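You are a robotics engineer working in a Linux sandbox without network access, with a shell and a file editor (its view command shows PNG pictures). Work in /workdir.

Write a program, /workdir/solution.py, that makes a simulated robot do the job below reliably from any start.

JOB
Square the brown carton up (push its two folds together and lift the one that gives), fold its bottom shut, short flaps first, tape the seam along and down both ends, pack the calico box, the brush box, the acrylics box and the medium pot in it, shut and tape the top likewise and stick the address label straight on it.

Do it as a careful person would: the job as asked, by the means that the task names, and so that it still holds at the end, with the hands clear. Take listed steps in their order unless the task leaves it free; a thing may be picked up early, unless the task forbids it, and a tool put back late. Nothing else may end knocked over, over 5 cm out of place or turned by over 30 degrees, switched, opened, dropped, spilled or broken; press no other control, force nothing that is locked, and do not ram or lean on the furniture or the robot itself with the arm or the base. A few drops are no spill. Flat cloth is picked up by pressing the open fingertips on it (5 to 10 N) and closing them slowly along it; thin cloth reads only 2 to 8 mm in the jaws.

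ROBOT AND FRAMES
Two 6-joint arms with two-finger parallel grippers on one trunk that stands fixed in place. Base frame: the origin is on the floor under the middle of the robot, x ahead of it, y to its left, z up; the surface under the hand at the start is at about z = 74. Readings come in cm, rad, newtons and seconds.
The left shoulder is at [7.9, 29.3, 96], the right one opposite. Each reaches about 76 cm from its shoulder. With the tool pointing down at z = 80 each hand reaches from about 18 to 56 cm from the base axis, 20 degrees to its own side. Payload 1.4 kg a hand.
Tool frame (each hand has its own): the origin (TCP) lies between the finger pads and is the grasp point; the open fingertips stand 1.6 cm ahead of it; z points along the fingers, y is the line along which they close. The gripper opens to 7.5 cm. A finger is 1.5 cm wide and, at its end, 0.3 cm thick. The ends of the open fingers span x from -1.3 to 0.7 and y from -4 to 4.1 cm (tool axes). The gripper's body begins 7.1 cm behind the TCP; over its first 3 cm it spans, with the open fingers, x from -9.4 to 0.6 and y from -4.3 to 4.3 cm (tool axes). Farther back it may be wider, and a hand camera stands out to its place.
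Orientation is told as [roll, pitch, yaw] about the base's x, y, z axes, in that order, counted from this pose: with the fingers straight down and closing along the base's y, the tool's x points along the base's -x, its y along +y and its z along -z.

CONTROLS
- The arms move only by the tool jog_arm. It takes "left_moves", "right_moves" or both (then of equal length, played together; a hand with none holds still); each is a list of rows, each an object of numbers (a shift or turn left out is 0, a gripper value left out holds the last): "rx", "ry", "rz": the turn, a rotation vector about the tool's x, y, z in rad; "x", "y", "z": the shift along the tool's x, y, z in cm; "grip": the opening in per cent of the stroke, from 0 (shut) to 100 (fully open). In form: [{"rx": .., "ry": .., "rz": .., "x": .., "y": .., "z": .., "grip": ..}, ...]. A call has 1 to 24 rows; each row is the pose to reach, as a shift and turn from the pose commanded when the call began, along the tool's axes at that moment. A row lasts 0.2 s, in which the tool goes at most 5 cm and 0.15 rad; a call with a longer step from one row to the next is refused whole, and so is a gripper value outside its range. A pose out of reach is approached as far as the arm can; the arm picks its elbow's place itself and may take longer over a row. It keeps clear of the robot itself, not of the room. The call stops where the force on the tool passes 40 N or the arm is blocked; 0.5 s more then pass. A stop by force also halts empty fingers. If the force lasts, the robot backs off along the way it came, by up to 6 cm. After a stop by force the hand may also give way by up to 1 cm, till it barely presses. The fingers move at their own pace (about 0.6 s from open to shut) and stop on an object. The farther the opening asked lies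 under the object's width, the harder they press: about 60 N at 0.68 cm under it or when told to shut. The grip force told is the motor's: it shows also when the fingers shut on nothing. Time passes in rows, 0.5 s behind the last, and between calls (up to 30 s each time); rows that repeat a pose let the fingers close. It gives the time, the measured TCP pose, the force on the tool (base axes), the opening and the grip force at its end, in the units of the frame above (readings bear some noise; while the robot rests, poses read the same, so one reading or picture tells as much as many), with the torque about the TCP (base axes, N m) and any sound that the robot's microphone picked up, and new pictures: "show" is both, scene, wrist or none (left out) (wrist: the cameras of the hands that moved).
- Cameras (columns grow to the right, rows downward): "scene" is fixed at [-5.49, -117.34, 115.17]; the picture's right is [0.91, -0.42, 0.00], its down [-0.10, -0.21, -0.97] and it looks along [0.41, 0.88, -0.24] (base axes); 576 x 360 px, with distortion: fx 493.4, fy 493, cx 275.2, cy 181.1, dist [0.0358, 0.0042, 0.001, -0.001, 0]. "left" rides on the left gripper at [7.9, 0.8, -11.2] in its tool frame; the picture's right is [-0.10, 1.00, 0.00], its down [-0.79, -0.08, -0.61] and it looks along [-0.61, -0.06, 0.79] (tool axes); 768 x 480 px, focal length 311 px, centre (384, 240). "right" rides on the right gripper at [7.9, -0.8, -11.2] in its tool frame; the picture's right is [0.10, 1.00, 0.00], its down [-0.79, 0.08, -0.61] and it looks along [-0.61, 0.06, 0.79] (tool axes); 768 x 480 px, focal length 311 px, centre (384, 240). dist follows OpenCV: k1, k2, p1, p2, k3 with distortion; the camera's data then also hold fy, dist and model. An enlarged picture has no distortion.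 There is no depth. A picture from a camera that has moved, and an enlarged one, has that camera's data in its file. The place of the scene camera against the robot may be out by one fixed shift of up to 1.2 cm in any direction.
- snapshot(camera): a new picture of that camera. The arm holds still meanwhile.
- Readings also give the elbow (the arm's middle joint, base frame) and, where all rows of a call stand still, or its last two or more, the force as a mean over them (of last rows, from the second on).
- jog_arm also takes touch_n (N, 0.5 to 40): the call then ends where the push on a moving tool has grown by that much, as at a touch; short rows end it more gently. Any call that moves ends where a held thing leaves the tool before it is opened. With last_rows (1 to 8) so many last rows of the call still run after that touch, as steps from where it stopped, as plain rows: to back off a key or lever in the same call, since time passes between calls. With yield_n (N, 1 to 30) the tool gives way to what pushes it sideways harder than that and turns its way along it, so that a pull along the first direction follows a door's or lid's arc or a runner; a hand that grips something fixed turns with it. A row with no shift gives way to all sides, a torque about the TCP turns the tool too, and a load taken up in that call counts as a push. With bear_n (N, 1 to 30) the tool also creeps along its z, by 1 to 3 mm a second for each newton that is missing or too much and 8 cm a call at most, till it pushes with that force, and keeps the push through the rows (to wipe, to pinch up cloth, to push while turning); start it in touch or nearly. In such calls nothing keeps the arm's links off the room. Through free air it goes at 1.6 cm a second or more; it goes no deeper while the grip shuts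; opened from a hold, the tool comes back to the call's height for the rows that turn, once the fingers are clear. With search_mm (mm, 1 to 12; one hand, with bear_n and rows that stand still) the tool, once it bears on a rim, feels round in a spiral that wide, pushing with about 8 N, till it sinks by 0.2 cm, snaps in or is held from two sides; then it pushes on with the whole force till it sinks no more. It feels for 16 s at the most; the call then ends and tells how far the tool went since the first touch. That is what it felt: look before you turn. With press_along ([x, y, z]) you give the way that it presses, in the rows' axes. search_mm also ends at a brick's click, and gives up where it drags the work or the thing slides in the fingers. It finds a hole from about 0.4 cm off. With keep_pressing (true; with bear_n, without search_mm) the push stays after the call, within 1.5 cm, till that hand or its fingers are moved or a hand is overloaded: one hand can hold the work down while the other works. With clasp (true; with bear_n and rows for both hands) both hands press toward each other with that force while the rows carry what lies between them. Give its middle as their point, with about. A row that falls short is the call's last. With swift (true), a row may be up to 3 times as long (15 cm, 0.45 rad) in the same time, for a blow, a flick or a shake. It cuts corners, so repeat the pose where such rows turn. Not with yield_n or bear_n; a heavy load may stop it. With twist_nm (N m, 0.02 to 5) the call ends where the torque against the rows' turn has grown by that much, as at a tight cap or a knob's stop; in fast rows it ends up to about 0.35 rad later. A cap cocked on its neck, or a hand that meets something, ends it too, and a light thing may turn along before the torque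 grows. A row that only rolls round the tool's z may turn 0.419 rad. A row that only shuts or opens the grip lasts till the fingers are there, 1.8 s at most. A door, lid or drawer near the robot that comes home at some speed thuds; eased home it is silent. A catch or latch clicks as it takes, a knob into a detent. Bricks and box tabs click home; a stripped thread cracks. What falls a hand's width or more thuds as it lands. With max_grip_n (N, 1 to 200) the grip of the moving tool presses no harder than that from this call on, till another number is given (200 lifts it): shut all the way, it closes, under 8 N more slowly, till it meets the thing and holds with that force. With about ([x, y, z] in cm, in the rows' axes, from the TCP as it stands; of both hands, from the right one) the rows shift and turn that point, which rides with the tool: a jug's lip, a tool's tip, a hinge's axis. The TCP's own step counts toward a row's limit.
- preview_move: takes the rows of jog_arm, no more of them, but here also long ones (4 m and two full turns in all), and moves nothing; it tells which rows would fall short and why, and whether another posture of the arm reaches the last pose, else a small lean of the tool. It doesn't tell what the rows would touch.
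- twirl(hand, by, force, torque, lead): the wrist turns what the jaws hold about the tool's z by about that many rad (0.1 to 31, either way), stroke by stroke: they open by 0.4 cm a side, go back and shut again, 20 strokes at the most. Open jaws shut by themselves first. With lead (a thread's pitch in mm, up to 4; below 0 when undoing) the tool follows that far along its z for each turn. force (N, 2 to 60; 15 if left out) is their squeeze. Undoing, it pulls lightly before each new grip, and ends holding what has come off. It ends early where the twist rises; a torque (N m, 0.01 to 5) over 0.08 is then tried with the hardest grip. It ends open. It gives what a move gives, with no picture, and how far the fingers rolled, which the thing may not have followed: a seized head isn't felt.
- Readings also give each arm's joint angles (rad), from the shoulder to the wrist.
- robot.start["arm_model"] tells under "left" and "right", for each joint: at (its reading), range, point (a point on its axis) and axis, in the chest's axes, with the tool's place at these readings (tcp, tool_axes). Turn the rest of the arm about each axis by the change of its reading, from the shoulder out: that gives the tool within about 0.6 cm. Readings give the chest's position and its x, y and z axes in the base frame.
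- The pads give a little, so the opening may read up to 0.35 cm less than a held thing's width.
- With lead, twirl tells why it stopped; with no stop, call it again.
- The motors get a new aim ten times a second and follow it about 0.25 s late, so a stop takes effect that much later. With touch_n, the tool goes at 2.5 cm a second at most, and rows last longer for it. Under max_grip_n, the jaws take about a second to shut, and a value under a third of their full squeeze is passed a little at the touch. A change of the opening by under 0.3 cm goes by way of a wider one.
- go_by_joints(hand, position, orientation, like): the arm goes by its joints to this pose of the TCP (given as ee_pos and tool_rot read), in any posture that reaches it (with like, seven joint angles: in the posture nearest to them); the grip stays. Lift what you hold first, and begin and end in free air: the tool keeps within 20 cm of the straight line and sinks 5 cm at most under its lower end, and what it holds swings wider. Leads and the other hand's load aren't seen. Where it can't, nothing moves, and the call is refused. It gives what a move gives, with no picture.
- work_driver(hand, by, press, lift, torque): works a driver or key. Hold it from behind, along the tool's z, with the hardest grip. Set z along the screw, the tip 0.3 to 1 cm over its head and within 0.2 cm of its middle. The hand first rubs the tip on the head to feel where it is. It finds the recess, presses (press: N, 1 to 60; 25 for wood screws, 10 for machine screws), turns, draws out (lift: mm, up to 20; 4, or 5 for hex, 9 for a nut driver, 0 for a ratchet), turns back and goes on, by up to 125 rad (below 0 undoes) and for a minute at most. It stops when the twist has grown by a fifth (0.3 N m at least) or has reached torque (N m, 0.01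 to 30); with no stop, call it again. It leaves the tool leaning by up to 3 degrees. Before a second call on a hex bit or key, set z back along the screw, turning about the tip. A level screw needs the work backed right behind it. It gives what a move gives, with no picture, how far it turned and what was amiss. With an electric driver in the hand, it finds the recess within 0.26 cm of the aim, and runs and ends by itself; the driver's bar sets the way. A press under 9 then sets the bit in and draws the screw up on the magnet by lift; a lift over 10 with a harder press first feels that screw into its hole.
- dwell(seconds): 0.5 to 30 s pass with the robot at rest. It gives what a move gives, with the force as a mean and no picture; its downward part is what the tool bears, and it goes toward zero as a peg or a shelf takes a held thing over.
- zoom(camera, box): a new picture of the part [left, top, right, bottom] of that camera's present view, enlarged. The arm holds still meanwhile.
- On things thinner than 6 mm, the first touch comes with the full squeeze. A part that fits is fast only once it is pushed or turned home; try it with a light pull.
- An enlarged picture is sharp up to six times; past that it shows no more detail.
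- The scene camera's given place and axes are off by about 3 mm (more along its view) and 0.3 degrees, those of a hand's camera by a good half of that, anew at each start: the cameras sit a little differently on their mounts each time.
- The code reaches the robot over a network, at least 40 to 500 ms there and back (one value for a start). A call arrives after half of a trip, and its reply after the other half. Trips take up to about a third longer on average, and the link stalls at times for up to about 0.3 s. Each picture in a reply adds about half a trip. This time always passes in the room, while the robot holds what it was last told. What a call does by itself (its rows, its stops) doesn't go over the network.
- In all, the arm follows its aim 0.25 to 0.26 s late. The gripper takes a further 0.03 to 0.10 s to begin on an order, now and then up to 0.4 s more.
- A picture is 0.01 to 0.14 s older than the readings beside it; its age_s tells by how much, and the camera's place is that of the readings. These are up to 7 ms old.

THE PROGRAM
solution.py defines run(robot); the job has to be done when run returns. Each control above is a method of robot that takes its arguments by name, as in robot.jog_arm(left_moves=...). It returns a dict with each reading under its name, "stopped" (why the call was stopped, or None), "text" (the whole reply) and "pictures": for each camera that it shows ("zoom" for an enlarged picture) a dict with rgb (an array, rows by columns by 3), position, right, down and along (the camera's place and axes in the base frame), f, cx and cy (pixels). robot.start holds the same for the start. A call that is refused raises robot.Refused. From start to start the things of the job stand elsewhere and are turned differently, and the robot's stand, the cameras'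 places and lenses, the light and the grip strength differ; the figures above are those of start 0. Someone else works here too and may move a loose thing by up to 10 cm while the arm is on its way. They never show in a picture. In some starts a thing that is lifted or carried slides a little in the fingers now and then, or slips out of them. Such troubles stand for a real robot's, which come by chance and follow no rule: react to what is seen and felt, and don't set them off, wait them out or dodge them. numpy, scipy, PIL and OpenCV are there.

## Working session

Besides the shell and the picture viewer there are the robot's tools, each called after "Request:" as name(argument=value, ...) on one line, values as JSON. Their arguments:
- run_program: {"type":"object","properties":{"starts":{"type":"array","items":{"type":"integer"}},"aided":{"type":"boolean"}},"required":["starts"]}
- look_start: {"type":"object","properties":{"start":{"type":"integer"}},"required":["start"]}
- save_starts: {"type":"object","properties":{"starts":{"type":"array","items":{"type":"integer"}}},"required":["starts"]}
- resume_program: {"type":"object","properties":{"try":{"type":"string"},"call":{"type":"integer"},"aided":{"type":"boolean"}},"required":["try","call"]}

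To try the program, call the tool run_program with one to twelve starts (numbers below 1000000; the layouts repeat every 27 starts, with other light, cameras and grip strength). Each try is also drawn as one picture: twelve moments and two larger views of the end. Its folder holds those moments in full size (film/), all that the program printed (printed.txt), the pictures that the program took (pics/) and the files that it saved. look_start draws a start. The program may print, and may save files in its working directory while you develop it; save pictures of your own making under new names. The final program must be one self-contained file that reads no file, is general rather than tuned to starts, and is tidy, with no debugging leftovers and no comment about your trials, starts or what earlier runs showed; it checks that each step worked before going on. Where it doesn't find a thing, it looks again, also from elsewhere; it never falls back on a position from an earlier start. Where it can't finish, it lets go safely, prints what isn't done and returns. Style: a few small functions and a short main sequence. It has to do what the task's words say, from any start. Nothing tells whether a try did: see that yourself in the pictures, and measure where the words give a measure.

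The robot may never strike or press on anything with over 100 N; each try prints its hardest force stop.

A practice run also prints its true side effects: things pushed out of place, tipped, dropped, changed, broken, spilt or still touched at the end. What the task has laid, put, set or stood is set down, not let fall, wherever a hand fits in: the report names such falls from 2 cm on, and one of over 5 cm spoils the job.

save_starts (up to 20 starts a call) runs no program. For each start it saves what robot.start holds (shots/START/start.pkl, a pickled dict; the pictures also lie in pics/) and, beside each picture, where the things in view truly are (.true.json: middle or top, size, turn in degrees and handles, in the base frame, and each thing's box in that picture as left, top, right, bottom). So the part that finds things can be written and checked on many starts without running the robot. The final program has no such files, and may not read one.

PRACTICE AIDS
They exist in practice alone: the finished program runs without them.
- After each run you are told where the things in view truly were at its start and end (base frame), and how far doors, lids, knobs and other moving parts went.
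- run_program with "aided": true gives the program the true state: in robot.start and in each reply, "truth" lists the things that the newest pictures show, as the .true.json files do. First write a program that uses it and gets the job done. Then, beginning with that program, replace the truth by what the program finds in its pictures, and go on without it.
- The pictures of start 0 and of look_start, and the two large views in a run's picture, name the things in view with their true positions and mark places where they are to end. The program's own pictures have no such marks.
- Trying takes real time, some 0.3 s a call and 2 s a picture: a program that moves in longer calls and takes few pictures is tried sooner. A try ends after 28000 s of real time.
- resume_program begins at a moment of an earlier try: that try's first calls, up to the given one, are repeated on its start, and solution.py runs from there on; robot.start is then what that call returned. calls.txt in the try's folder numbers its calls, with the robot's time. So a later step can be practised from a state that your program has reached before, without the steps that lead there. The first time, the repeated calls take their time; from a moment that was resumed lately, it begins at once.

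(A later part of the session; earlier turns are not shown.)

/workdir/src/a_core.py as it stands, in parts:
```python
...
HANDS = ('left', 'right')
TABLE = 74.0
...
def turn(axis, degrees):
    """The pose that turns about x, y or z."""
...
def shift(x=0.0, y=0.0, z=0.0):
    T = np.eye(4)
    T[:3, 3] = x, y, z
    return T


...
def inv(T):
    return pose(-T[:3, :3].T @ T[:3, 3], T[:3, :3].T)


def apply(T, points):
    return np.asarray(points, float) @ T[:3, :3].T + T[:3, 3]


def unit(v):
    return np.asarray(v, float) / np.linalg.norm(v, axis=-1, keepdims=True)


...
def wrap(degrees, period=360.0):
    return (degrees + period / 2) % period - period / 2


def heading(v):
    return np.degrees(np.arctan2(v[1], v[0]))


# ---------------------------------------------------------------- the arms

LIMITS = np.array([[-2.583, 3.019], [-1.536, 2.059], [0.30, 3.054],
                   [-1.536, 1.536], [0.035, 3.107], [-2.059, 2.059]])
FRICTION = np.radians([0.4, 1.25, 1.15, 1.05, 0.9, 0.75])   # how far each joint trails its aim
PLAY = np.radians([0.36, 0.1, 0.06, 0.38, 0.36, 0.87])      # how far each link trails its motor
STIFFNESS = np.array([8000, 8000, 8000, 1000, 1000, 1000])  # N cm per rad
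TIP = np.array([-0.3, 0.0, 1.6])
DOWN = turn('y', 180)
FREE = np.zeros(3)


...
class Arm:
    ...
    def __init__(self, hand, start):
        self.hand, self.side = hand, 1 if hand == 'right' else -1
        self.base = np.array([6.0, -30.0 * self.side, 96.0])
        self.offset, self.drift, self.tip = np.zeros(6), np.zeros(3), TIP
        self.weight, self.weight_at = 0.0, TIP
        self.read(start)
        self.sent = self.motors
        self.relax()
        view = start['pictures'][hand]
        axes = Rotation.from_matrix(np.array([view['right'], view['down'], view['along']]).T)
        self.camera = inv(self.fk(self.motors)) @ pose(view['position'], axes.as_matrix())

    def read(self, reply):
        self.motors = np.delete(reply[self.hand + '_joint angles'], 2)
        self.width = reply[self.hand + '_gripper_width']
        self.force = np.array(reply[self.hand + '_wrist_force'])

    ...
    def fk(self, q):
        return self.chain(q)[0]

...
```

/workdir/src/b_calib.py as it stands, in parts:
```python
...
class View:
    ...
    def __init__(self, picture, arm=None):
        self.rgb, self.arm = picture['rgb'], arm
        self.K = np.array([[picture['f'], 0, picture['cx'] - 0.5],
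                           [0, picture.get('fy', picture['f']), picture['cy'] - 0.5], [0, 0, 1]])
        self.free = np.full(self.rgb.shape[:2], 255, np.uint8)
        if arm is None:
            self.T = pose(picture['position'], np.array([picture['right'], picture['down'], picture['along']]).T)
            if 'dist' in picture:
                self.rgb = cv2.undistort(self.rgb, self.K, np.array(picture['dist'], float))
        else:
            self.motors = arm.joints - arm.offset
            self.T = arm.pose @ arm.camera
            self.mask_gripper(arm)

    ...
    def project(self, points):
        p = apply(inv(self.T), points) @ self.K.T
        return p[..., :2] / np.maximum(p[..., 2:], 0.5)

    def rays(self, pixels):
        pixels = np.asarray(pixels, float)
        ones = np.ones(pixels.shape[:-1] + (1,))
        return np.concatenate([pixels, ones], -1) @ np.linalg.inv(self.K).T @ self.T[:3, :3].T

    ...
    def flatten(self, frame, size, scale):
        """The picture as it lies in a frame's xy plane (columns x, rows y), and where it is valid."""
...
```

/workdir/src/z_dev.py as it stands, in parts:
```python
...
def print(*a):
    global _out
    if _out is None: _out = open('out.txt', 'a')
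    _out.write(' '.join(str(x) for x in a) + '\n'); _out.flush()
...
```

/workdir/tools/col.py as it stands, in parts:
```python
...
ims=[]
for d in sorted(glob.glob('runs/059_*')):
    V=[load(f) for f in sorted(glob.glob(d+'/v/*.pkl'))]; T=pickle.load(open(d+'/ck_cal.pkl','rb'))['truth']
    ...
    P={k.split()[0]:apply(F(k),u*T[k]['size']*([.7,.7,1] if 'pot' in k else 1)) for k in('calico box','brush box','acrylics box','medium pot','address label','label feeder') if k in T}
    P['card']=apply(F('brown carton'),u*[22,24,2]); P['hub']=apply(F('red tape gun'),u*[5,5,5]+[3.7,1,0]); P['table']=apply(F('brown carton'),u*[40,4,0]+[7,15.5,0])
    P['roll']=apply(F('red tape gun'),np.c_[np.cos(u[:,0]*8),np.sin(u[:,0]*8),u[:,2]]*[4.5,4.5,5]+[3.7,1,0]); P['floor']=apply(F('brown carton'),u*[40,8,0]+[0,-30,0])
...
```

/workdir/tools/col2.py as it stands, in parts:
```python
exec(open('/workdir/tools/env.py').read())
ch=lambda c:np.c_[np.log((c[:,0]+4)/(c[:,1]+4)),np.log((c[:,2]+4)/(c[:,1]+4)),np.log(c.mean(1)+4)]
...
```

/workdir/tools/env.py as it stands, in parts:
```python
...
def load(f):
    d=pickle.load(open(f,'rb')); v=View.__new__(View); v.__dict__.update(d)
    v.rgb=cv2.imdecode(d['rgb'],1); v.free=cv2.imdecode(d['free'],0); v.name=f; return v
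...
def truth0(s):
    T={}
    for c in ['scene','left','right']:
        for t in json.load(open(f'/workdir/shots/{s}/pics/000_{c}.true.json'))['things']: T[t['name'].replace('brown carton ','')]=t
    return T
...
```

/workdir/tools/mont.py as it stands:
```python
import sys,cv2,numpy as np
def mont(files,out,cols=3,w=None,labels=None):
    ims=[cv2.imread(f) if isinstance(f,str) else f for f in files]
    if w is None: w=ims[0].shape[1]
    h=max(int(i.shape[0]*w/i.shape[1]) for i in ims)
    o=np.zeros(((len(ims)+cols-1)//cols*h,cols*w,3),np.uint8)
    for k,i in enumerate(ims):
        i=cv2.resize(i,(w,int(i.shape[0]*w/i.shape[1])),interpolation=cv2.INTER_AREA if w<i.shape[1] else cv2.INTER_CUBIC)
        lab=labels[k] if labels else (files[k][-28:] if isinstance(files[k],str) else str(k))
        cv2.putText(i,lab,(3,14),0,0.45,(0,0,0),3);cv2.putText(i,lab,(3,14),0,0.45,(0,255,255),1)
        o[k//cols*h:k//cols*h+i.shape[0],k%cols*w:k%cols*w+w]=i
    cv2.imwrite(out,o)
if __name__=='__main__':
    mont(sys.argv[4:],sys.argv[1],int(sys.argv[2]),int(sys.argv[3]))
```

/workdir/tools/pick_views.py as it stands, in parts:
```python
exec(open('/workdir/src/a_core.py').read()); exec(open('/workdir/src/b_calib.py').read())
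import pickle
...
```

```bash
cd /workdir && python3 - <<'EOF'
s=open('src/a_core.py').read()
s=s.replace('''        self.camera = inv(self.fk(self.motors)) @ pose(view['position'], axes.as_matrix())
''','''        self.camera = inv(self.fk(self.motors)) @ pose(view['position'], axes.as_matrix())
        self.grey = np.median(view['rgb'][380:450, 250:500], axis=(0, 1))   # the gripper's own colour
''')
s=s.replace('''def heading(v):
    return np.degrees(np.arctan2(v[1], v[0]))
''','''def heading(v):
    return np.degrees(np.arctan2(v[1], v[0]))


def toward(bearing, dip):
    return (turn('z', bearing) @ turn('y', dip))[:3, 0]


def on_table(x, y, bearing):
    return shift(x, y, TABLE) @ turn('z', bearing)


def lattice(*axes):
    return np.stack(np.meshgrid(*axes, indexing='ij'), -1).reshape(-1, len(axes)).astype(float)
''')
open('src/a_core.py','w').write(s)
s=open('src/b_calib.py').read()
s=s.replace('''            self.motors = arm.joints - arm.offset
''','''            self.motors, self.grey = arm.joints - arm.offset, arm.grey
''')
open('src/b_calib.py','w').write(s)
s=open('tools/env.py').read()
s+='''
def survey_views(d):
    V=[load(f) for f in sorted(glob.glob(d+'/v/*_sv*.pkl'))]
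    for v in V: v.grey=np.median(V[HANDS.index(v.hand)].rgb[380:450,250:500],axis=(0,1))
    return V,pickle.load(open(d+'/ck_cal.pkl','rb'))['truth']
'''
open('tools/env.py','w').write(s)
EOF
cat > src/d_see.py <<'EOF'


# ---------------------------------------------------------------- finding shapes in pictures

TINTS = {'table': (-0.19, 0.18, 0.8), 'card': (0.15, -0.27, 0.7), 'tape': (0.36, -0.55, 0.6),
         'cream': (-0.04, -0.07, 1.15), 'red': (0.75, -0.1, 0.55), 'blue': (-0.52, 0.48, 0.4),
         'green': (-0.55, -0.3, 0.4), 'white': (-0.1, 0.12, 1.35), 'black': (-0.07, 0.09, 0.15),
         'grey': (0.01, -0.01, 0.15)}   # log red and blue over green, and log brightness, against the gripper


def tint(rgb):
    return np.log(rgb + 4.0) @ np.array([[1, 0, 1 / 3], [-1, -1, 1 / 3], [0, 1, 1 / 3]])


def likeness(view, rgb, names):
    """How likely it is that pixels of a view have one of the named colours."""
    weights = np.array([1, 1, 0.25]) / 0.07
    known = np.array(list(TINTS.values())) * weights
    odds = (tint(rgb) - tint(view.grey)) * weights @ known.T - (known ** 2).sum(1) / 2
    odds = np.exp(odds - odds.max(-1, keepdims=True))
    return odds @ np.isin(list(TINTS), names) / odds.sum(-1)


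def chart(views, names, frame, size, scale):
    """For each cell of a plane: in how many views it has a named colour, and in how many it is seen."""
    votes, seen = np.zeros((2, int(size[1] * scale), int(size[0] * scale)), np.float32)
    for view in views:
        flat, valid = view.flatten(frame, size, scale)
        votes[valid > 0] += likeness(view, flat[valid > 0], names)
        seen += valid > 0
    return votes, seen


def prism(outline, low, high):
    return np.array([[x, y, z] for z in (low, high) for x, y in outline], float)


def block(xs, ys, zs):
    return prism([(xs[0], ys[0]), (xs[1], ys[0]), (xs[1], ys[1]), (xs[0], ys[1])], *zs)


def drum(x, y, radius, zs):
    return prism([(x, y) + radius * toward(a, 0)[:2] for a in range(0, 360, 20)], *zs)


def spot(views, names, slices, middle, reach, bearings):
    """The x, y and bearing at which level slices (height, outlines) best match a colour."""
    scale, half = 2, int(max(np.abs(o[:, :2]).max() for _, outlines in slices for o in outlines) * 1.3) + 3
    corner, size = np.subtract(middle[:2], reach + half), [2 * (reach + half)] * 2
    charts = [chart(views, names, shift(*corner, TABLE + z), size, scale) for z, _ in slices]
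    charts = [(votes - 0.4 * seen) / (seen + 0.5) for votes, seen in charts]
    found = []
    for bearing in bearings:
        score = 0
        for evidence, (_, outlines) in zip(charts, slices):
            inside = np.zeros([2 * half * scale + 1] * 2, np.float32)
            for outline in outlines:
                cells = (apply(turn('z', bearing), outline)[:, :2] + half) * scale
                cv2.fillConvexPoly(inside, cv2.convexHull(cells.round().astype(np.int32)), 1)
            rim = cv2.dilate(inside, cv2.getStructuringElement(cv2.MORPH_ELLIPSE, (7, 7))) - inside
            score = score + cv2.matchTemplate(evidence, inside / inside.sum() - rim / rim.sum(), cv2.TM_CCORR)
        _, best, _, cell = cv2.minMaxLoc(score)
        found.append((best, *corner + half + np.array(cell) / scale, bearing))
    return max(found)[1:]


def first_hit(solids, eye, rays):
    """How far along each ray it meets the first of some prisms."""
    nearest = np.full(len(rays), np.inf)
    for solid in solids:
        low, high = np.split(solid, 2)
        up = high[:1] - low[:1]
        normals = unit(np.r_[np.cross(np.roll(low, -1, 0) - low, up), up, -up])
        slopes = rays @ normals.T + 1e-12
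        meets = (((np.r_[low, high[:1], low[:1]] - eye) * normals).sum(1) - 0.02) / slopes
        enter, leave = np.where(slopes < 0, meets, 0).max(1), np.where(slopes > 0, meets, np.inf).min(1)
        nearest = np.where(enter < leave, np.minimum(nearest, enter), nearest)
    return nearest


def edge_marks(solids, spacing):
    """Marks along the edges of prisms, as weights of their corners, and the like for the edges' directions."""
    corners, marks, along, first = np.concatenate(solids), [], [], 0
    pick = np.eye(len(corners))
    for n in (len(solid) // 2 for solid in solids):
        for i in range(n):
            for a, b in first + np.array([(i, (i + 1) % n), (n + i, n + (i + 1) % n), (i, n + i)][:2 + (n == 4)]):
                count = round(np.linalg.norm(corners[a] - corners[b]) / spacing)
                marks += [pick[a] + (pick[b] - pick[a]) * (k + 0.5) / count for k in range(count)]
                along += [pick[b] - pick[a]] * count
        first += 2 * n
    return np.array(marks), np.array(along)


def edges_near(view, names, solids, points, along, span):
    """Which edge marks a view sees, their normals, which lie on the outline, and edge strength across them."""
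    eye, pixels = view.T[:3, 3], view.project(points)
    normals = unit(view.project(points + 0.01 * along) - pixels + 1e-9)[:, ::-1] * [1, -1]
    ahead, behind = (np.isfinite(first_hit(solids, eye, view.rays(pixels + s * normals))) for s in (1.5, -1.5))
    normals[ahead] *= -1
    grid = (pixels[:, None] + normals[:, None] * np.arange(-span - 3, span + 4)[:, None]).astype(np.float32)
    rgb = cv2.remap(view.rgb, grid, None, cv2.INTER_LINEAR).astype(float)
    free = cv2.remap(view.free, grid, None, cv2.INTER_NEAREST) > 0
    seen = (first_hit(solids, eye, points - eye) > 1) & free[:, span] & free[:, span + 6]
    like, outline = likeness(view, rgb, names), ahead != behind
    step = np.linalg.norm(rgb[:, 4:-2] - rgb[:, 2:-4], axis=2) * free[:, 6:] * free[:, :-6]
    peak = cv2.dilate(step, np.ones((1, 5)))
    sides = like[:, :-6] * np.where(outline[:, None], 1 - 0.8 * like[:, 6:], 0.5 * like[:, 6:])
    return seen, normals, outline, sides * (step / (peak + 1e-6)) ** 4 * np.tanh((peak / 20) ** 2)


def fit(views, names, shape, guess, spread, blur=1.0):
    """The parameters at which a shape's edges lie on those in the views, and the share of its outline that does."""
    values = np.array(guess, float)
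    marks, along = edge_marks(shape(values), 0.5 if len(shape(values)) < 3 else 1.0)
    for width in np.geomspace(blur, 0.2, 9):
        solids = shape(values)
        corners = np.concatenate(solids)
        points = marks @ corners
        nudged = np.array([marks @ np.concatenate(shape(values + 0.01 * e)) for e in np.diag(spread)])
        normal, pull, support = np.eye(len(values)), (guess - values) / spread, []
        for view in views:
            scale = view.K[0, 0] / np.maximum(apply(inv(view.T), points)[:, 2:], 8)
            span = int(min(2.2 * width * np.median(scale), 40)) + 3
            seen, normals, outline, strength = edges_near(view, names, solids, points, along @ corners, span)
            offsets = np.arange(-span, span + 1) / scale
            odds = strength * np.exp(-offsets ** 2 / (2 * (width ** 2 + scale ** -2))) * seen[:, None]
            trust = odds.sum(1) / (odds.sum(1) + 0.4)
            miss = (odds * offsets).sum(1) / (odds.sum(1) + 1e-9)
            J = ((view.project(nudged) - view.project(points)) * normals).sum(2).T / scale / 0.01
            normal += J.T * trust @ J / (1.5 * width) ** 2
            pull += J.T * trust @ miss / (1.5 * width) ** 2
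            support += list(trust[seen & outline] > 0.4)
        values += 1.3 * np.linalg.solve(normal, pull) * spread
    return values, sum(support) / (len(support) + 8)
EOF
cat > src/e_things.py <<'EOF'


# ---------------------------------------------------------------- the things of the job

class Thing:
    """A rigid thing on the table: its prisms, its colours and its x, y and bearing."""

    def __init__(self, name, colours, solids, symmetry=180):
        self.name, self.colours, self.solids, self.symmetry = name, colours, solids, symmetry
        self.size = np.ptp(solids[0], axis=0)
        self.values = np.array([45.0, -20.0, 0.0])

    @property
    def pose(self):
        return on_table(*self.values[:3])

    def shape(self, values):
        return [apply(on_table(*values), solid) for solid in self.solids]

    def bulk(self):
        return self.solids

    def find(self, views, reach):
        """Search so far round its last place; tells whether it is there."""
        levels = {z for solid in self.solids for z in solid[:, 2]}
        slices = [(z, [solid for solid in self.solids if z in solid[:, 2]]) for z in levels]
        guess = spot(views, self.colours, slices, self.values, reach, range(-90, self.symmetry - 90, 6))
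        values, self.support = fit(views[-4:], self.colours, self.shape, np.array(guess), np.array([1, 1, 6]), 0.6)
        if self.support > 0.45:
            self.values = values
        return self.support > 0.45


def box(name, colour, length, width, height):
    return Thing(name, [colour], [block((-length / 2, length / 2), (-width / 2, width / 2), (0, height))])


class Gun(Thing):
    ROLLER = np.array([14.15, -5.05, 2.75])

    def __init__(self):
        super().__init__('tape gun', ['red'], [block((-15.35, -3.4), (-2.8, -0.6), (1.1, 4.7)),
                                              drum(3.7, 1.0, 3.6, (5.2, 5.4))], 360)

    def bulk(self):
        return [self.solids[0], drum(3.7, 1.0, 5.3, (0, 5.4)), block((6, 15.4), (-6.3, -1), (0, 5.4))]


class Label(Thing):
    def __init__(self):
        super().__init__('address label', ['white'], [block((-4.5, 4.5), (-3, 3), (7.42, 7.52))])

    def bulk(self):
        return self.solids + [block((-2.1, 9.7), (-6, 6), (0, 7.5))]


class Carton(Thing):
    """The carton: x, y and bearing of its middle, the angle of its walls and those of its eight flaps.

    Its x runs along its length, away from the left arm. Lying, its first four flaps face the robot."""
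    FAR, LEFT, NEAR, RIGHT = range(4)

    def __init__(self):
        self.name, self.colours, self.stance = 'carton', ['card', 'tape'], 'lying'
        self.values = np.r_[45.0, -20.0, -90.0, 2.0, np.zeros(8)]

    def body(self, values):
        """The frame in the middle of the walls, with its z toward the first four flaps."""
        height = {'lying': 0.35 + 7.5 * np.sin(np.radians(values[3])), 'bottom up': 12.4, 'upright': 5.15}
        return on_table(*values[:3]) @ shift(z=height[self.stance]) @ turn('x', 90 * (self.stance == 'lying'))

    def shape(self, values):
        across, solids = 7.5 * toward(values[3], 0), []
        for side, middle in enumerate(([11, 0, 0], across, [-11, 0, 0], -across)):
            half, rim, bearing = (11, 4.8, 90 * side) if side % 2 else (7.5, 4.45, values[3] + 90 * side - 90)
            wall = self.body(values) @ shift(*middle) @ turn('z', bearing)
            solids.append(apply(wall, block((0, 0.35), (-half, half), (-rim, rim))))
            for end in (0, 1):
                hinge = wall @ turn('x', 180 * end) @ shift(z=rim) @ turn('y', -values[4 + 4 * end + side])
                solids.append(apply(hinge, block((0, 0.35), (0.3 - half, half - 0.3), (0, 7.5))))
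        return solids

    def bulk(self):
        return [apply(inv(self.pose), np.concatenate(self.shape(self.values)))]

    def find(self, views, reach, walls=3, flaps=6):
        """Search round its last place, with walls and flaps so many degrees in doubt."""
        corners = self.bulk()[0]
        top = corners[:, 2].max() if self.stance == 'lying' else self.body(self.values)[2, 3] - TABLE + 4.8
        slices = [(z, [corners[np.abs(corners[:, 2] - z) < 1.6]]) for z in (0.3, top)]
        turns = np.arange(-3, 3.1, 0.4) * min(reach, 15)
        guess = np.r_[spot(views, self.colours, slices, self.values, reach, self.values[2] + turns), self.values[3:]]
        spread = np.r_[1.5, 1.5, 6, walls, np.full(4, flaps), np.full(4, min(flaps, 6))]
        values, self.support = fit(views[-4:], self.colours, self.shape, guess, spread, 1.5)
        if self.support > 0.45:
            self.values = values
        return self.support > 0.45


def goods():
    return [box('calico box', 'cream', 17, 4, 3.6), box('brush box', 'red', 16.5, 3, 2),
            box('acrylics box', 'blue', 10, 5.2, 3.4), Thing('medium pot', ['green'], [drum(0, 0, 2.2, (0, 3.8))], 6)]
EOF
cat > tools/t_find.py <<'EOF'
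exec(open('/workdir/tools/env.py').read())
import time
for d in sorted(glob.glob('runs/059_*')):
    V,T=survey_views(d); o=d[14:]+' '; t0=time.process_time()
    for th in goods()+[Gun(),Label(),Carton()]:
        ok=th.find(V,45,*([.01,.01] if th.name=='carton' else [])); t=T[{'tape gun':'red tape gun','carton':'brown carton'}.get(th.name,th.name)]
        c=np.array(t['centre'])+(7.5*toward(t['yaw'],0) if th.name=='carton' else 0); e=th.values[:2]-c[:2]
        o+=f"{th.name[:3]} {e[0]*10:.0f},{e[1]*10:.0f},{wrap(th.values[2]-t['yaw']-90*('label' in th.name),180)*('pot' not in th.name):.0f} ({th.support:.2f}) "
    print(o,round(time.process_time()-t0,1))
EOF
python3 tools/t_find.py
```

```text
0 cal -3,0,1 (0.51) bru -3,-0,0 (0.92) acr -3,-1,0 (0.94) med -4,-1,-0 (0.76) tap -6,4,1 (0.87) add -5,0,-0 (0.92) car -4,1,-0 (0.98)  3.0
1 cal -2,-3,-1 (0.69) bru -2,-3,0 (0.93) acr -2,-2,0 (0.92) med -1,-2,0 (0.84) tap -3,-2,0 (0.90) add -1,-3,0 (0.93) car -3,-3,-0 (0.98)  3.3
10 cal 14,-149,-3 (0.41) bru -3,-3,-0 (0.88) acr -1,-2,0 (0.85) med -2,-4,0 (0.88) tap -10,2,3 (0.80) add -5,-3,0 (0.95) car -6,-1,-1 (0.95)  2.7
14 cal -2,-1,-1 (0.76) bru -2,-1,-0 (0.94) acr -3,-1,0 (0.92) med 54,-470,0 (0.00) tap -5,4,1 (0.86) add -4,-1,0 (0.92) car -4,-0,-0 (0.97)  2.7
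17 cal -3,1,-0 (0.59) bru -2,0,-0 (0.92) acr -2,1,-1 (0.94) med 19,-483,0 (0.00) tap -7,4,1 (0.87) add -3,1,-0 (0.94) car -5,1,-0 (0.89)  2.9
19 cal -3,2,-0 (0.74) bru -2,2,1 (0.94) acr -3,2,1 (0.83) med -2,2,0 (0.80) tap -6,-2,-3 (0.68) add -4,4,0 (0.95) car -2,2,0 (0.91)  2.8
21 cal 1,-12,2 (0.50) bru -2,-1,-1 (0.94) acr -1,-2,-0 (0.90) med -1,-2,-0 (0.89) tap -7,3,2 (0.84) add -4,-2,-0 (0.95) car -6,-0,-0 (0.97)  3.2
26 cal -3,0,-1 (0.58) bru -3,1,-0 (0.93) acr -4,1,-0 (0.92) med -2,1,-0 (0.84) tap -2,5,1 (0.91) add -4,1,0 (0.93) car -4,1,-0 (0.98)  3.6
4 cal 21,-153,-13 (0.43) bru -2,-1,-0 (0.88) acr -1,-0,-0 (0.92) med -2,-1,-0 (0.76) tap -4,-0,1 (0.91) add -2,-1,-0 (0.94) car -2,-1,0 (0.98)  2.8
6 cal -11,-173,-11 (0.37) bru -2,1,0 (0.90) acr -3,1,0 (0.94) med -2,1,-0 (0.89) tap -4,4,1 (0.92) add -3,2,0 (0.92) car -2,1,0 (0.98)  2.9
```

```bash
cd /workdir && ls && wc -l src/*.py exp/*.py tools/*.py && cat src/a_core.py
```

```text
__pycache__
exp
mk
pics
runs
shots
show
solution.py
src
start0
tmp
tools
   331 src/a_core.py
   159 src/b_calib.py
    20 src/c_survey.py
   135 src/d_see.py
   102 src/e_things.py
    80 src/z_dev.py
    36 exp/common.py
    16 exp/e1.py
    20 exp/e10.py
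    17 exp/e11.py
    22 exp/e12.py
    17 exp/e13.py
     7 exp/e14.py
    24 exp/e15.py
    21 exp/e16.py
    21 exp/e17.py
    19 exp/e18.py
    27 exp/e19.py
    29 exp/e2.py
    33 exp/e20.py
    15 exp/e21.py
     8 exp/e22.py
    30 exp/e23.py
     9 exp/e24.py
    18 exp/e25.py
    21 exp/e26.py
    31 exp/e27.py
    25 exp/e28.py
    24 exp/e29.py
    24 exp/e3.py
    21 exp/e30.py
    18 exp/e31.py
    19 exp/e32.py
    11 exp/e33.py
    20 exp/e34.py
    12 exp/e35.py
    12 exp/e36.py
    16 exp/e37.py
    28 exp/e38.py
    13 exp/e39.py
     8 exp/e4.py
    12 exp/e40.py
    17 exp/e41.py
     3 exp/e42.py
    18 exp/e5.py
    18 exp/e6.py
    15 exp/e7.py
    19 exp/e8.py
    23 exp/e9.py
   103 exp/lib0.py
    25 tools/body.py
    27 tools/camerr.py
    41 tools/clash.py
    15 tools/col.py
    10 tools/col2.py
    44 tools/dry.py
    27 tools/env.py
    10 tools/evalcal.py
    32 tools/fitm.py
    55 tools/gt.py
    17 tools/lay.py
    27 tools/map.py
    14 tools/mont.py
    38 tools/pick_views.py
    72 tools/sfm.py
    10 tools/svclear.py
     9 tools/t_find.py
    15 tools/tab.py
    12 tools/tab2.py
    12 tools/top.py
  2259 total
import itertools
import re

import cv2
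import numpy as np
from scipy import sparse
from scipy.optimize import least_squares
from scipy.sparse.csgraph import connected_components
from scipy.spatial.transform import Rotation

HANDS = ('left', 'right')
TABLE = 74.0

# ---------------------------------------------------------------- geometry


def turn(axis, degrees):
    """The pose that turns about x, y or z."""
    i, j = {'x': (1, 2), 'y': (2, 0), 'z': (0, 1)}[axis]
    c, s = np.cos(np.radians(degrees)), np.sin(np.radians(degrees))
    T = np.eye(4)
    T[i, i], T[i, j], T[j, i], T[j, j] = c, -s, s, c
    return T


def shift(x=0.0, y=0.0, z=0.0):
    T = np.eye(4)
    T[:3, 3] = x, y, z
    return T


def pose(position, R):
    T = shift(*position)
    T[:3, :3] = R
    return T


def inv(T):
    return pose(-T[:3, :3].T @ T[:3, 3], T[:3, :3].T)


def apply(T, points):
    return np.asarray(points, float) @ T[:3, :3].T + T[:3, 3]


def unit(v):
    return np.asarray(v, float) / np.linalg.norm(v, axis=-1, keepdims=True)


def rotvec(R):
    return Rotation.from_matrix(R[:3, :3]).as_rotvec()


def matrix(vector):
    return cv2.Rodrigues(np.asarray(vector, float))[0]


def blend(A, B, s):
    return pose(A[:3, 3] * (1 - s) + B[:3, 3] * s, matrix(s * rotvec(B @ inv(A))) @ A[:3, :3])


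def gap(A, B):
    """Distance (cm) and angle (degrees) between two poses."""
    cosine = (np.trace(A[:3, :3].T @ B[:3, :3]) - 1) / 2
    return np.linalg.norm(A[:3, 3] - B[:3, 3]), np.degrees(np.arccos(np.clip(cosine, -1, 1)))


def wrap(degrees, period=360.0):
    return (degrees + period / 2) % period - period / 2


def heading(v):
    return np.degrees(np.arctan2(v[1], v[0]))


def toward(bearing, dip):
    return (turn('z', bearing) @ turn('y', dip))[:3, 0]


def on_table(x, y, bearing):
    return shift(x, y, TABLE) @ turn('z', bearing)


def lattice(*axes):
    return np.stack(np.meshgrid(*axes, indexing='ij'), -1).reshape(-1, len(axes)).astype(float)


# ---------------------------------------------------------------- the arms

LIMITS = np.array([[-2.583, 3.019], [-1.536, 2.059], [0.30, 3.054],
                   [-1.536, 1.536], [0.035, 3.107], [-2.059, 2.059]])
FRICTION = np.radians([0.4, 1.25, 1.15, 1.05, 0.9, 0.75])   # how far each joint trails its aim
PLAY = np.radians([0.36, 0.1, 0.06, 0.38, 0.36, 0.87])      # how far each link trails its motor
STIFFNESS = np.array([8000, 8000, 8000, 1000, 1000, 1000])  # N cm per rad
TIP = np.array([-0.3, 0.0, 1.6])
DOWN = turn('y', 180)
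FREE = np.zeros(3)


class Unfinished(Exception):
    """A step of the job could not be done."""


class Arm:
    """One arm's kinematics and what is known of its state."""

    def __init__(self, hand, start):
        self.hand, self.side = hand, 1 if hand == 'right' else -1
        self.base = np.array([6.0, -30.0 * self.side, 96.0])
        self.offset, self.drift, self.tip = np.zeros(6), np.zeros(3), TIP
        self.weight, self.weight_at = 0.0, TIP
        self.read(start)
        self.sent = self.motors
        self.relax()
        view = start['pictures'][hand]
        axes = Rotation.from_matrix(np.array([view['right'], view['down'], view['along']]).T)
        self.camera = inv(self.fk(self.motors)) @ pose(view['position'], axes.as_matrix())
        self.grey = np.median(view['rgb'][380:450, 250:500], axis=(0, 1))   # the gripper's own colour

    def read(self, reply):
        self.motors = np.delete(reply[self.hand + '_joint angles'], 2)
        self.width = reply[self.hand + '_gripper_width']
        self.force = np.array(reply[self.hand + '_wrist_force'])

    def relax(self):
        """Aim at where the arm is."""
        self.aim, self.goal = self.motors, self.joints
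        self.lead, self.bias, self.give = np.zeros((3, 6))
        self.push = np.zeros(3)

    def row(self, aim, width):
        step = inv(self.fk(self.sent)) @ self.fk(aim)
        row = dict(zip(('x', 'y', 'z', 'rx', 'ry', 'rz'), map(float, np.r_[step[:3, 3], rotvec(step)])))
        return row if width is None else dict(row, grip=float(np.clip(width / 0.075, 0, 100)))

    @property
    def joints(self):
        """The true joint angles: the motors', their zero errors and the gears' play."""
        return self.motors + self.offset + PLAY * np.tanh((self.motors - self.sent) / 0.01)

    @property
    def pose(self):
        return self.fk(self.joints)

    def chain(self, q):
        """The tool's pose, and a point on and the direction of each joint's axis."""
        d, s = np.degrees(q), self.side
        links = [shift(*self.base + self.drift) @ turn('z', s * d[0]), shift(2) @ turn('y', d[1]),
                 shift(z=26.4) @ turn('y', d[2]), shift(-6, 0, 24.5) @ turn('y', d[3]),
                 shift(z=7.4) @ turn('x', s * (d[4] - 90)), turn('z', s * d[5])]
        frames = np.array(list(itertools.accumulate(links, np.matmul)))
        axes = frames[range(6), :3, [2, 1, 1, 1, 0, 2]] * np.array([s, 1, 1, 1, s, s])[:, None]
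        return frames[5] @ shift(4.4, 0, 16.63), frames[:, :3, 3], axes

    def fk(self, q):
        return self.chain(q)[0]

    def ik(self, T):
        """Joint angles for a pose, and the room (rad) left to the nearest limit."""
        wrist = apply(T, [-4.4, 0, -16.63]) - self.base - self.drift
        yaw = np.arctan2(wrist[1], wrist[0])
        R = (turn('z', -np.degrees(yaw)) @ T)[:3, :3]
        pitch = np.arctan2(R[0, 2], R[2, 2]) % (2 * np.pi)
        bend = -np.arcsin(np.clip(R[1, 2], -1, 1))
        roll = np.arctan2(R[1, 0], R[1, 1])
        r = np.hypot(*wrist[:2]) - 2 - 7.4 * np.sin(pitch)
        z = wrist[2] - 7.4 * np.cos(pitch)
        upper, fore, crook = 26.4, np.hypot(24.5, 6), np.arctan2(6, 24.5)
        cosine = (r * r + z * z - upper ** 2 - fore ** 2) / (2 * upper * fore)
        elbow = np.arccos(np.clip(cosine, -1, 1))
        lift = np.arctan2(r, z) - np.arctan2(fore * np.sin(elbow), upper + fore * np.cos(elbow))
        q = np.array([self.side * yaw, lift, elbow + crook, pitch - lift - elbow - crook,
                      np.pi / 2 + self.side * bend, self.side * roll])
        motors = q - self.offset
        room = min(np.min(motors - LIMITS[:, 0]), np.min(LIMITS[:, 1] - motors))
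        return q, room - 3 * max(cosine - 1, 0)

    def vantage(self, target, distance, slope=85):
        """The posture in which the camera sees a point from a distance, as near to that slope as it can."""
        facing = shift(*target) @ turn('z', heading(target - self.base))
        sight = self.camera @ turn('x', 20) @ turn('z', -90) @ shift(z=distance)
        options = [(*self.ik(facing @ turn('y', 90 + dip) @ turn('z', roll) @ inv(sight)), abs(dip - slope))
                   for dip in range(20, 95, 5) for roll in (0, 45, -45, 90, -90)]
        return max(options, key=lambda option: 300 * min(option[1], 0.08) - option[2])[0]

    def stages(self, way):
        """The (pose, push) pairs of a way, from the present goal on."""
        stages = [(self.fk(self.goal), self.push)]
        for stage in way if isinstance(way, list) else [way]:
            T, push = stage if isinstance(stage, tuple) else (stage, stages[-1][1])
            stages.append((T, np.array(push, float)))
        return stages

    def aim_for(self, q, push):
        """The motors' aim that takes the joints on to q against their friction."""
        self.push = push
        most, give = FRICTION + PLAY, self.strain(q)
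        self.lead = np.clip(self.lead + 4 * (q - self.goal) + give - self.give, -most, most)
        self.goal, self.give = q, give
        aim = q - self.offset + self.lead + self.bias + give
        return np.clip(aim, LIMITS[:, 0] + 0.01, LIMITS[:, 1] - 0.01)

    def strain(self, q):
        """How far the soft joints give under the load and under the push that the tip is to exert."""
        T, points, axes = self.chain(q)
        return (np.cross(axes, apply(T, self.tip) - points) @ self.push
                + np.cross(axes, apply(T, self.weight_at) - points)[:, 2] * self.weight) / STIFFNESS

    def felt(self):
        """The push that the tip exerts, told by how far the joints are off their aims."""
        T, points, axes = self.chain(self.joints)
        give = np.cross(axes, apply(T, self.tip) - points) / STIFFNESS[:, None]
        extra = self.sent - self.motors - self.strain(self.joints) - self.lead * FRICTION / (FRICTION + PLAY)
        return self.push + np.linalg.lstsq(give / FRICTION[:, None], extra / FRICTION, rcond=None)[0]


class Rig:
    """Moves the hands along paths of true poses and takes pictures."""

    def __init__(self, robot):
        self.robot = robot
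        self.arms = {hand: Arm(hand, robot.start) for hand in HANDS}
        self.left, self.right = self.arms['left'], self.arms['right']
        self.reply = robot.start

    def play(self, aims, grips=None, **options):
        """Run rows of motor aims, with jaw widths spread over them; tells what blocked the robot, or None."""
        count = max(map(len, aims.values()))
        rows = [{hand: [aims[hand][i] if hand in aims else arm.aim, None] for hand, arm in self.arms.items()}
                for i in range(count)]
        for hand, widths in (grips or {}).items():
            widths = np.atleast_1d(widths)
            for row, s in zip(rows, np.linspace(0, 1, count)):
                row[hand][1] = np.interp(s, np.linspace(0, 1, len(widths)), widths)
        for hand, arm in self.arms.items():
            arm.aim = rows[-1][hand][0]
        while rows:
            rows = self.subdivide(rows)
            hands = [hand for hand, arm in self.arms.items() if hand in aims or np.any(arm.sent != arm.aim)]
            stopped = self.send(rows[:24], hands, **options)
            if not stopped:
                rows = rows[24:]
            elif 'left the tool' in stopped:
                done = re.search(r'row (\d+)', stopped)
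                rows = rows[min(int(done[1]) if done else 24, len(rows)) - 1:]
            else:
                for hand in aims:
                    self.arms[hand].relax()
                return stopped
        return None

    def send(self, rows, hands, **options):
        moves = {hand + '_moves': [self.arms[hand].row(*row[hand]) for row in rows] for hand in hands}
        self.reply = self.robot.jog_arm(**moves, **options)
        for hand, arm in self.arms.items():
            arm.read(self.reply)
            arm.sent = arm.motors if self.reply['stopped'] else rows[-1][hand][0]
        return self.reply['stopped']

    def subdivide(self, rows):
        """Split rows that are longer than the controller allows."""
        short, last = [], {hand: arm.sent for hand, arm in self.arms.items()}
        for row in rows:
            gaps = [gap(arm.fk(last[hand]), arm.fk(row[hand][0])) for hand, arm in self.arms.items()]
            n = int(np.max(np.array(gaps) / [4.6, 7.9])) + 1
            short += [{hand: [q + (last[hand] - q) * i / n, width] for hand, (q, width) in row.items()}
                      for i in reversed(range(n))]
            last = {hand: row[hand][0] for hand in row}
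        return short

    def run_joints(self, paths, grips=None, hold=1, **options):
        aims = {hand: [self.arms[hand].aim_for(*step) for step in path] for hand, path in paths.items()}
        return self.play({hand: a + a[-1:] * hold for hand, a in aims.items()}, grips, **options)

    def move(self, left=None, right=None, speed=15.0, **options):
        """Straight moves through a stage or a list of stages; two lists run in step.

        A stage is a pose, or a pose and the push that the tip is to exert there."""
        ways = {hand: self.arms[hand].stages(way) for hand, way in zip(HANDS, (left, right)) if way is not None}
        paths = {hand: [] for hand in ways}
        for k in range(1, max(map(len, ways.values()))):
            legs = {hand: way[k - 1] + way[k] for hand, way in ways.items()}
            sizes = np.array([(*gap(A, B), np.linalg.norm(b - a)) for A, a, B, b in legs.values()])
            n = int(np.max(sizes / [0.2 * speed, min(7.0, 0.8 * speed), 2.1])) + 1
            for hand, (A, a, B, b) in legs.items():
                for s in np.arange(1, n + 1) / n:
                    q, room = self.arms[hand].ik(blend(A, B, s))
                    if room < -0.12:
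                        raise Unfinished(f'the {hand} hand cannot reach {B[:3, 3].round()}')
                    paths[hand].append((q, a + s * (b - a)))
        return self.run_joints(paths, **options)

    def swing(self, left=None, right=None, **options):
        """Moves by the joints to poses or joint angles."""
        ends = {hand: self.arms[hand].ik(end)[0] if np.ndim(end) == 2 else np.array(end, float)
                for hand, end in zip(HANDS, (left, right)) if end is not None}
        n = int(max(np.abs(q - self.arms[hand].goal).max() for hand, q in ends.items()) / 0.25) + 2
        shares = np.sin(np.linspace(0, np.pi / 2, n + 1)[1:]) ** 2
        return self.run_joints({hand: [(self.arms[hand].goal * (1 - s) + end * s, FREE) for s in shares]
                                for hand, end in ends.items()}, **options)

    def settle(self, *hands, within=0.2, tries=3):
        """Correct what friction and load leave between the hands and their goals."""
        for _ in range(tries):
            aims = {}
            for hand in hands:
                arm = self.arms[hand]
                distance, angle = gap(arm.pose, arm.fk(arm.goal))
                if distance > within or angle > 6 * within:
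                    miss = arm.goal - arm.joints
                    miss[(np.abs(miss) < 0.002) | (np.abs(arm.aim[:, None] - LIMITS).min(1) < 0.011)] = 0
                    arm.lead = np.where(miss == 0, arm.lead, np.sign(miss) * (FRICTION + PLAY))
                    arm.bias = arm.bias + 0.8 * miss
                    aims[hand] = [arm.aim_for(arm.goal, arm.push)] * 2
            if not aims:
                return
            self.play(aims)

    def grip(self, force=200, **widths):
        return self.play({hand: [self.arms[hand].aim] * 2 for hand in widths}, widths, max_grip_n=force)

    def look(self, camera):
        picture = self.robot.snapshot(camera=camera)['pictures'][camera]
        return View(picture, self.arms.get(camera))


def hand_at(point, along, camera_side, own=TIP):
    """The tool pose with its own point at a point, the fingers along one way and the camera on another side."""
    z = unit(along)
    y = unit(np.cross(z, camera_side))
    return pose(point, np.c_[np.cross(y, z), y, z]) @ shift(*-np.asarray(own))
```

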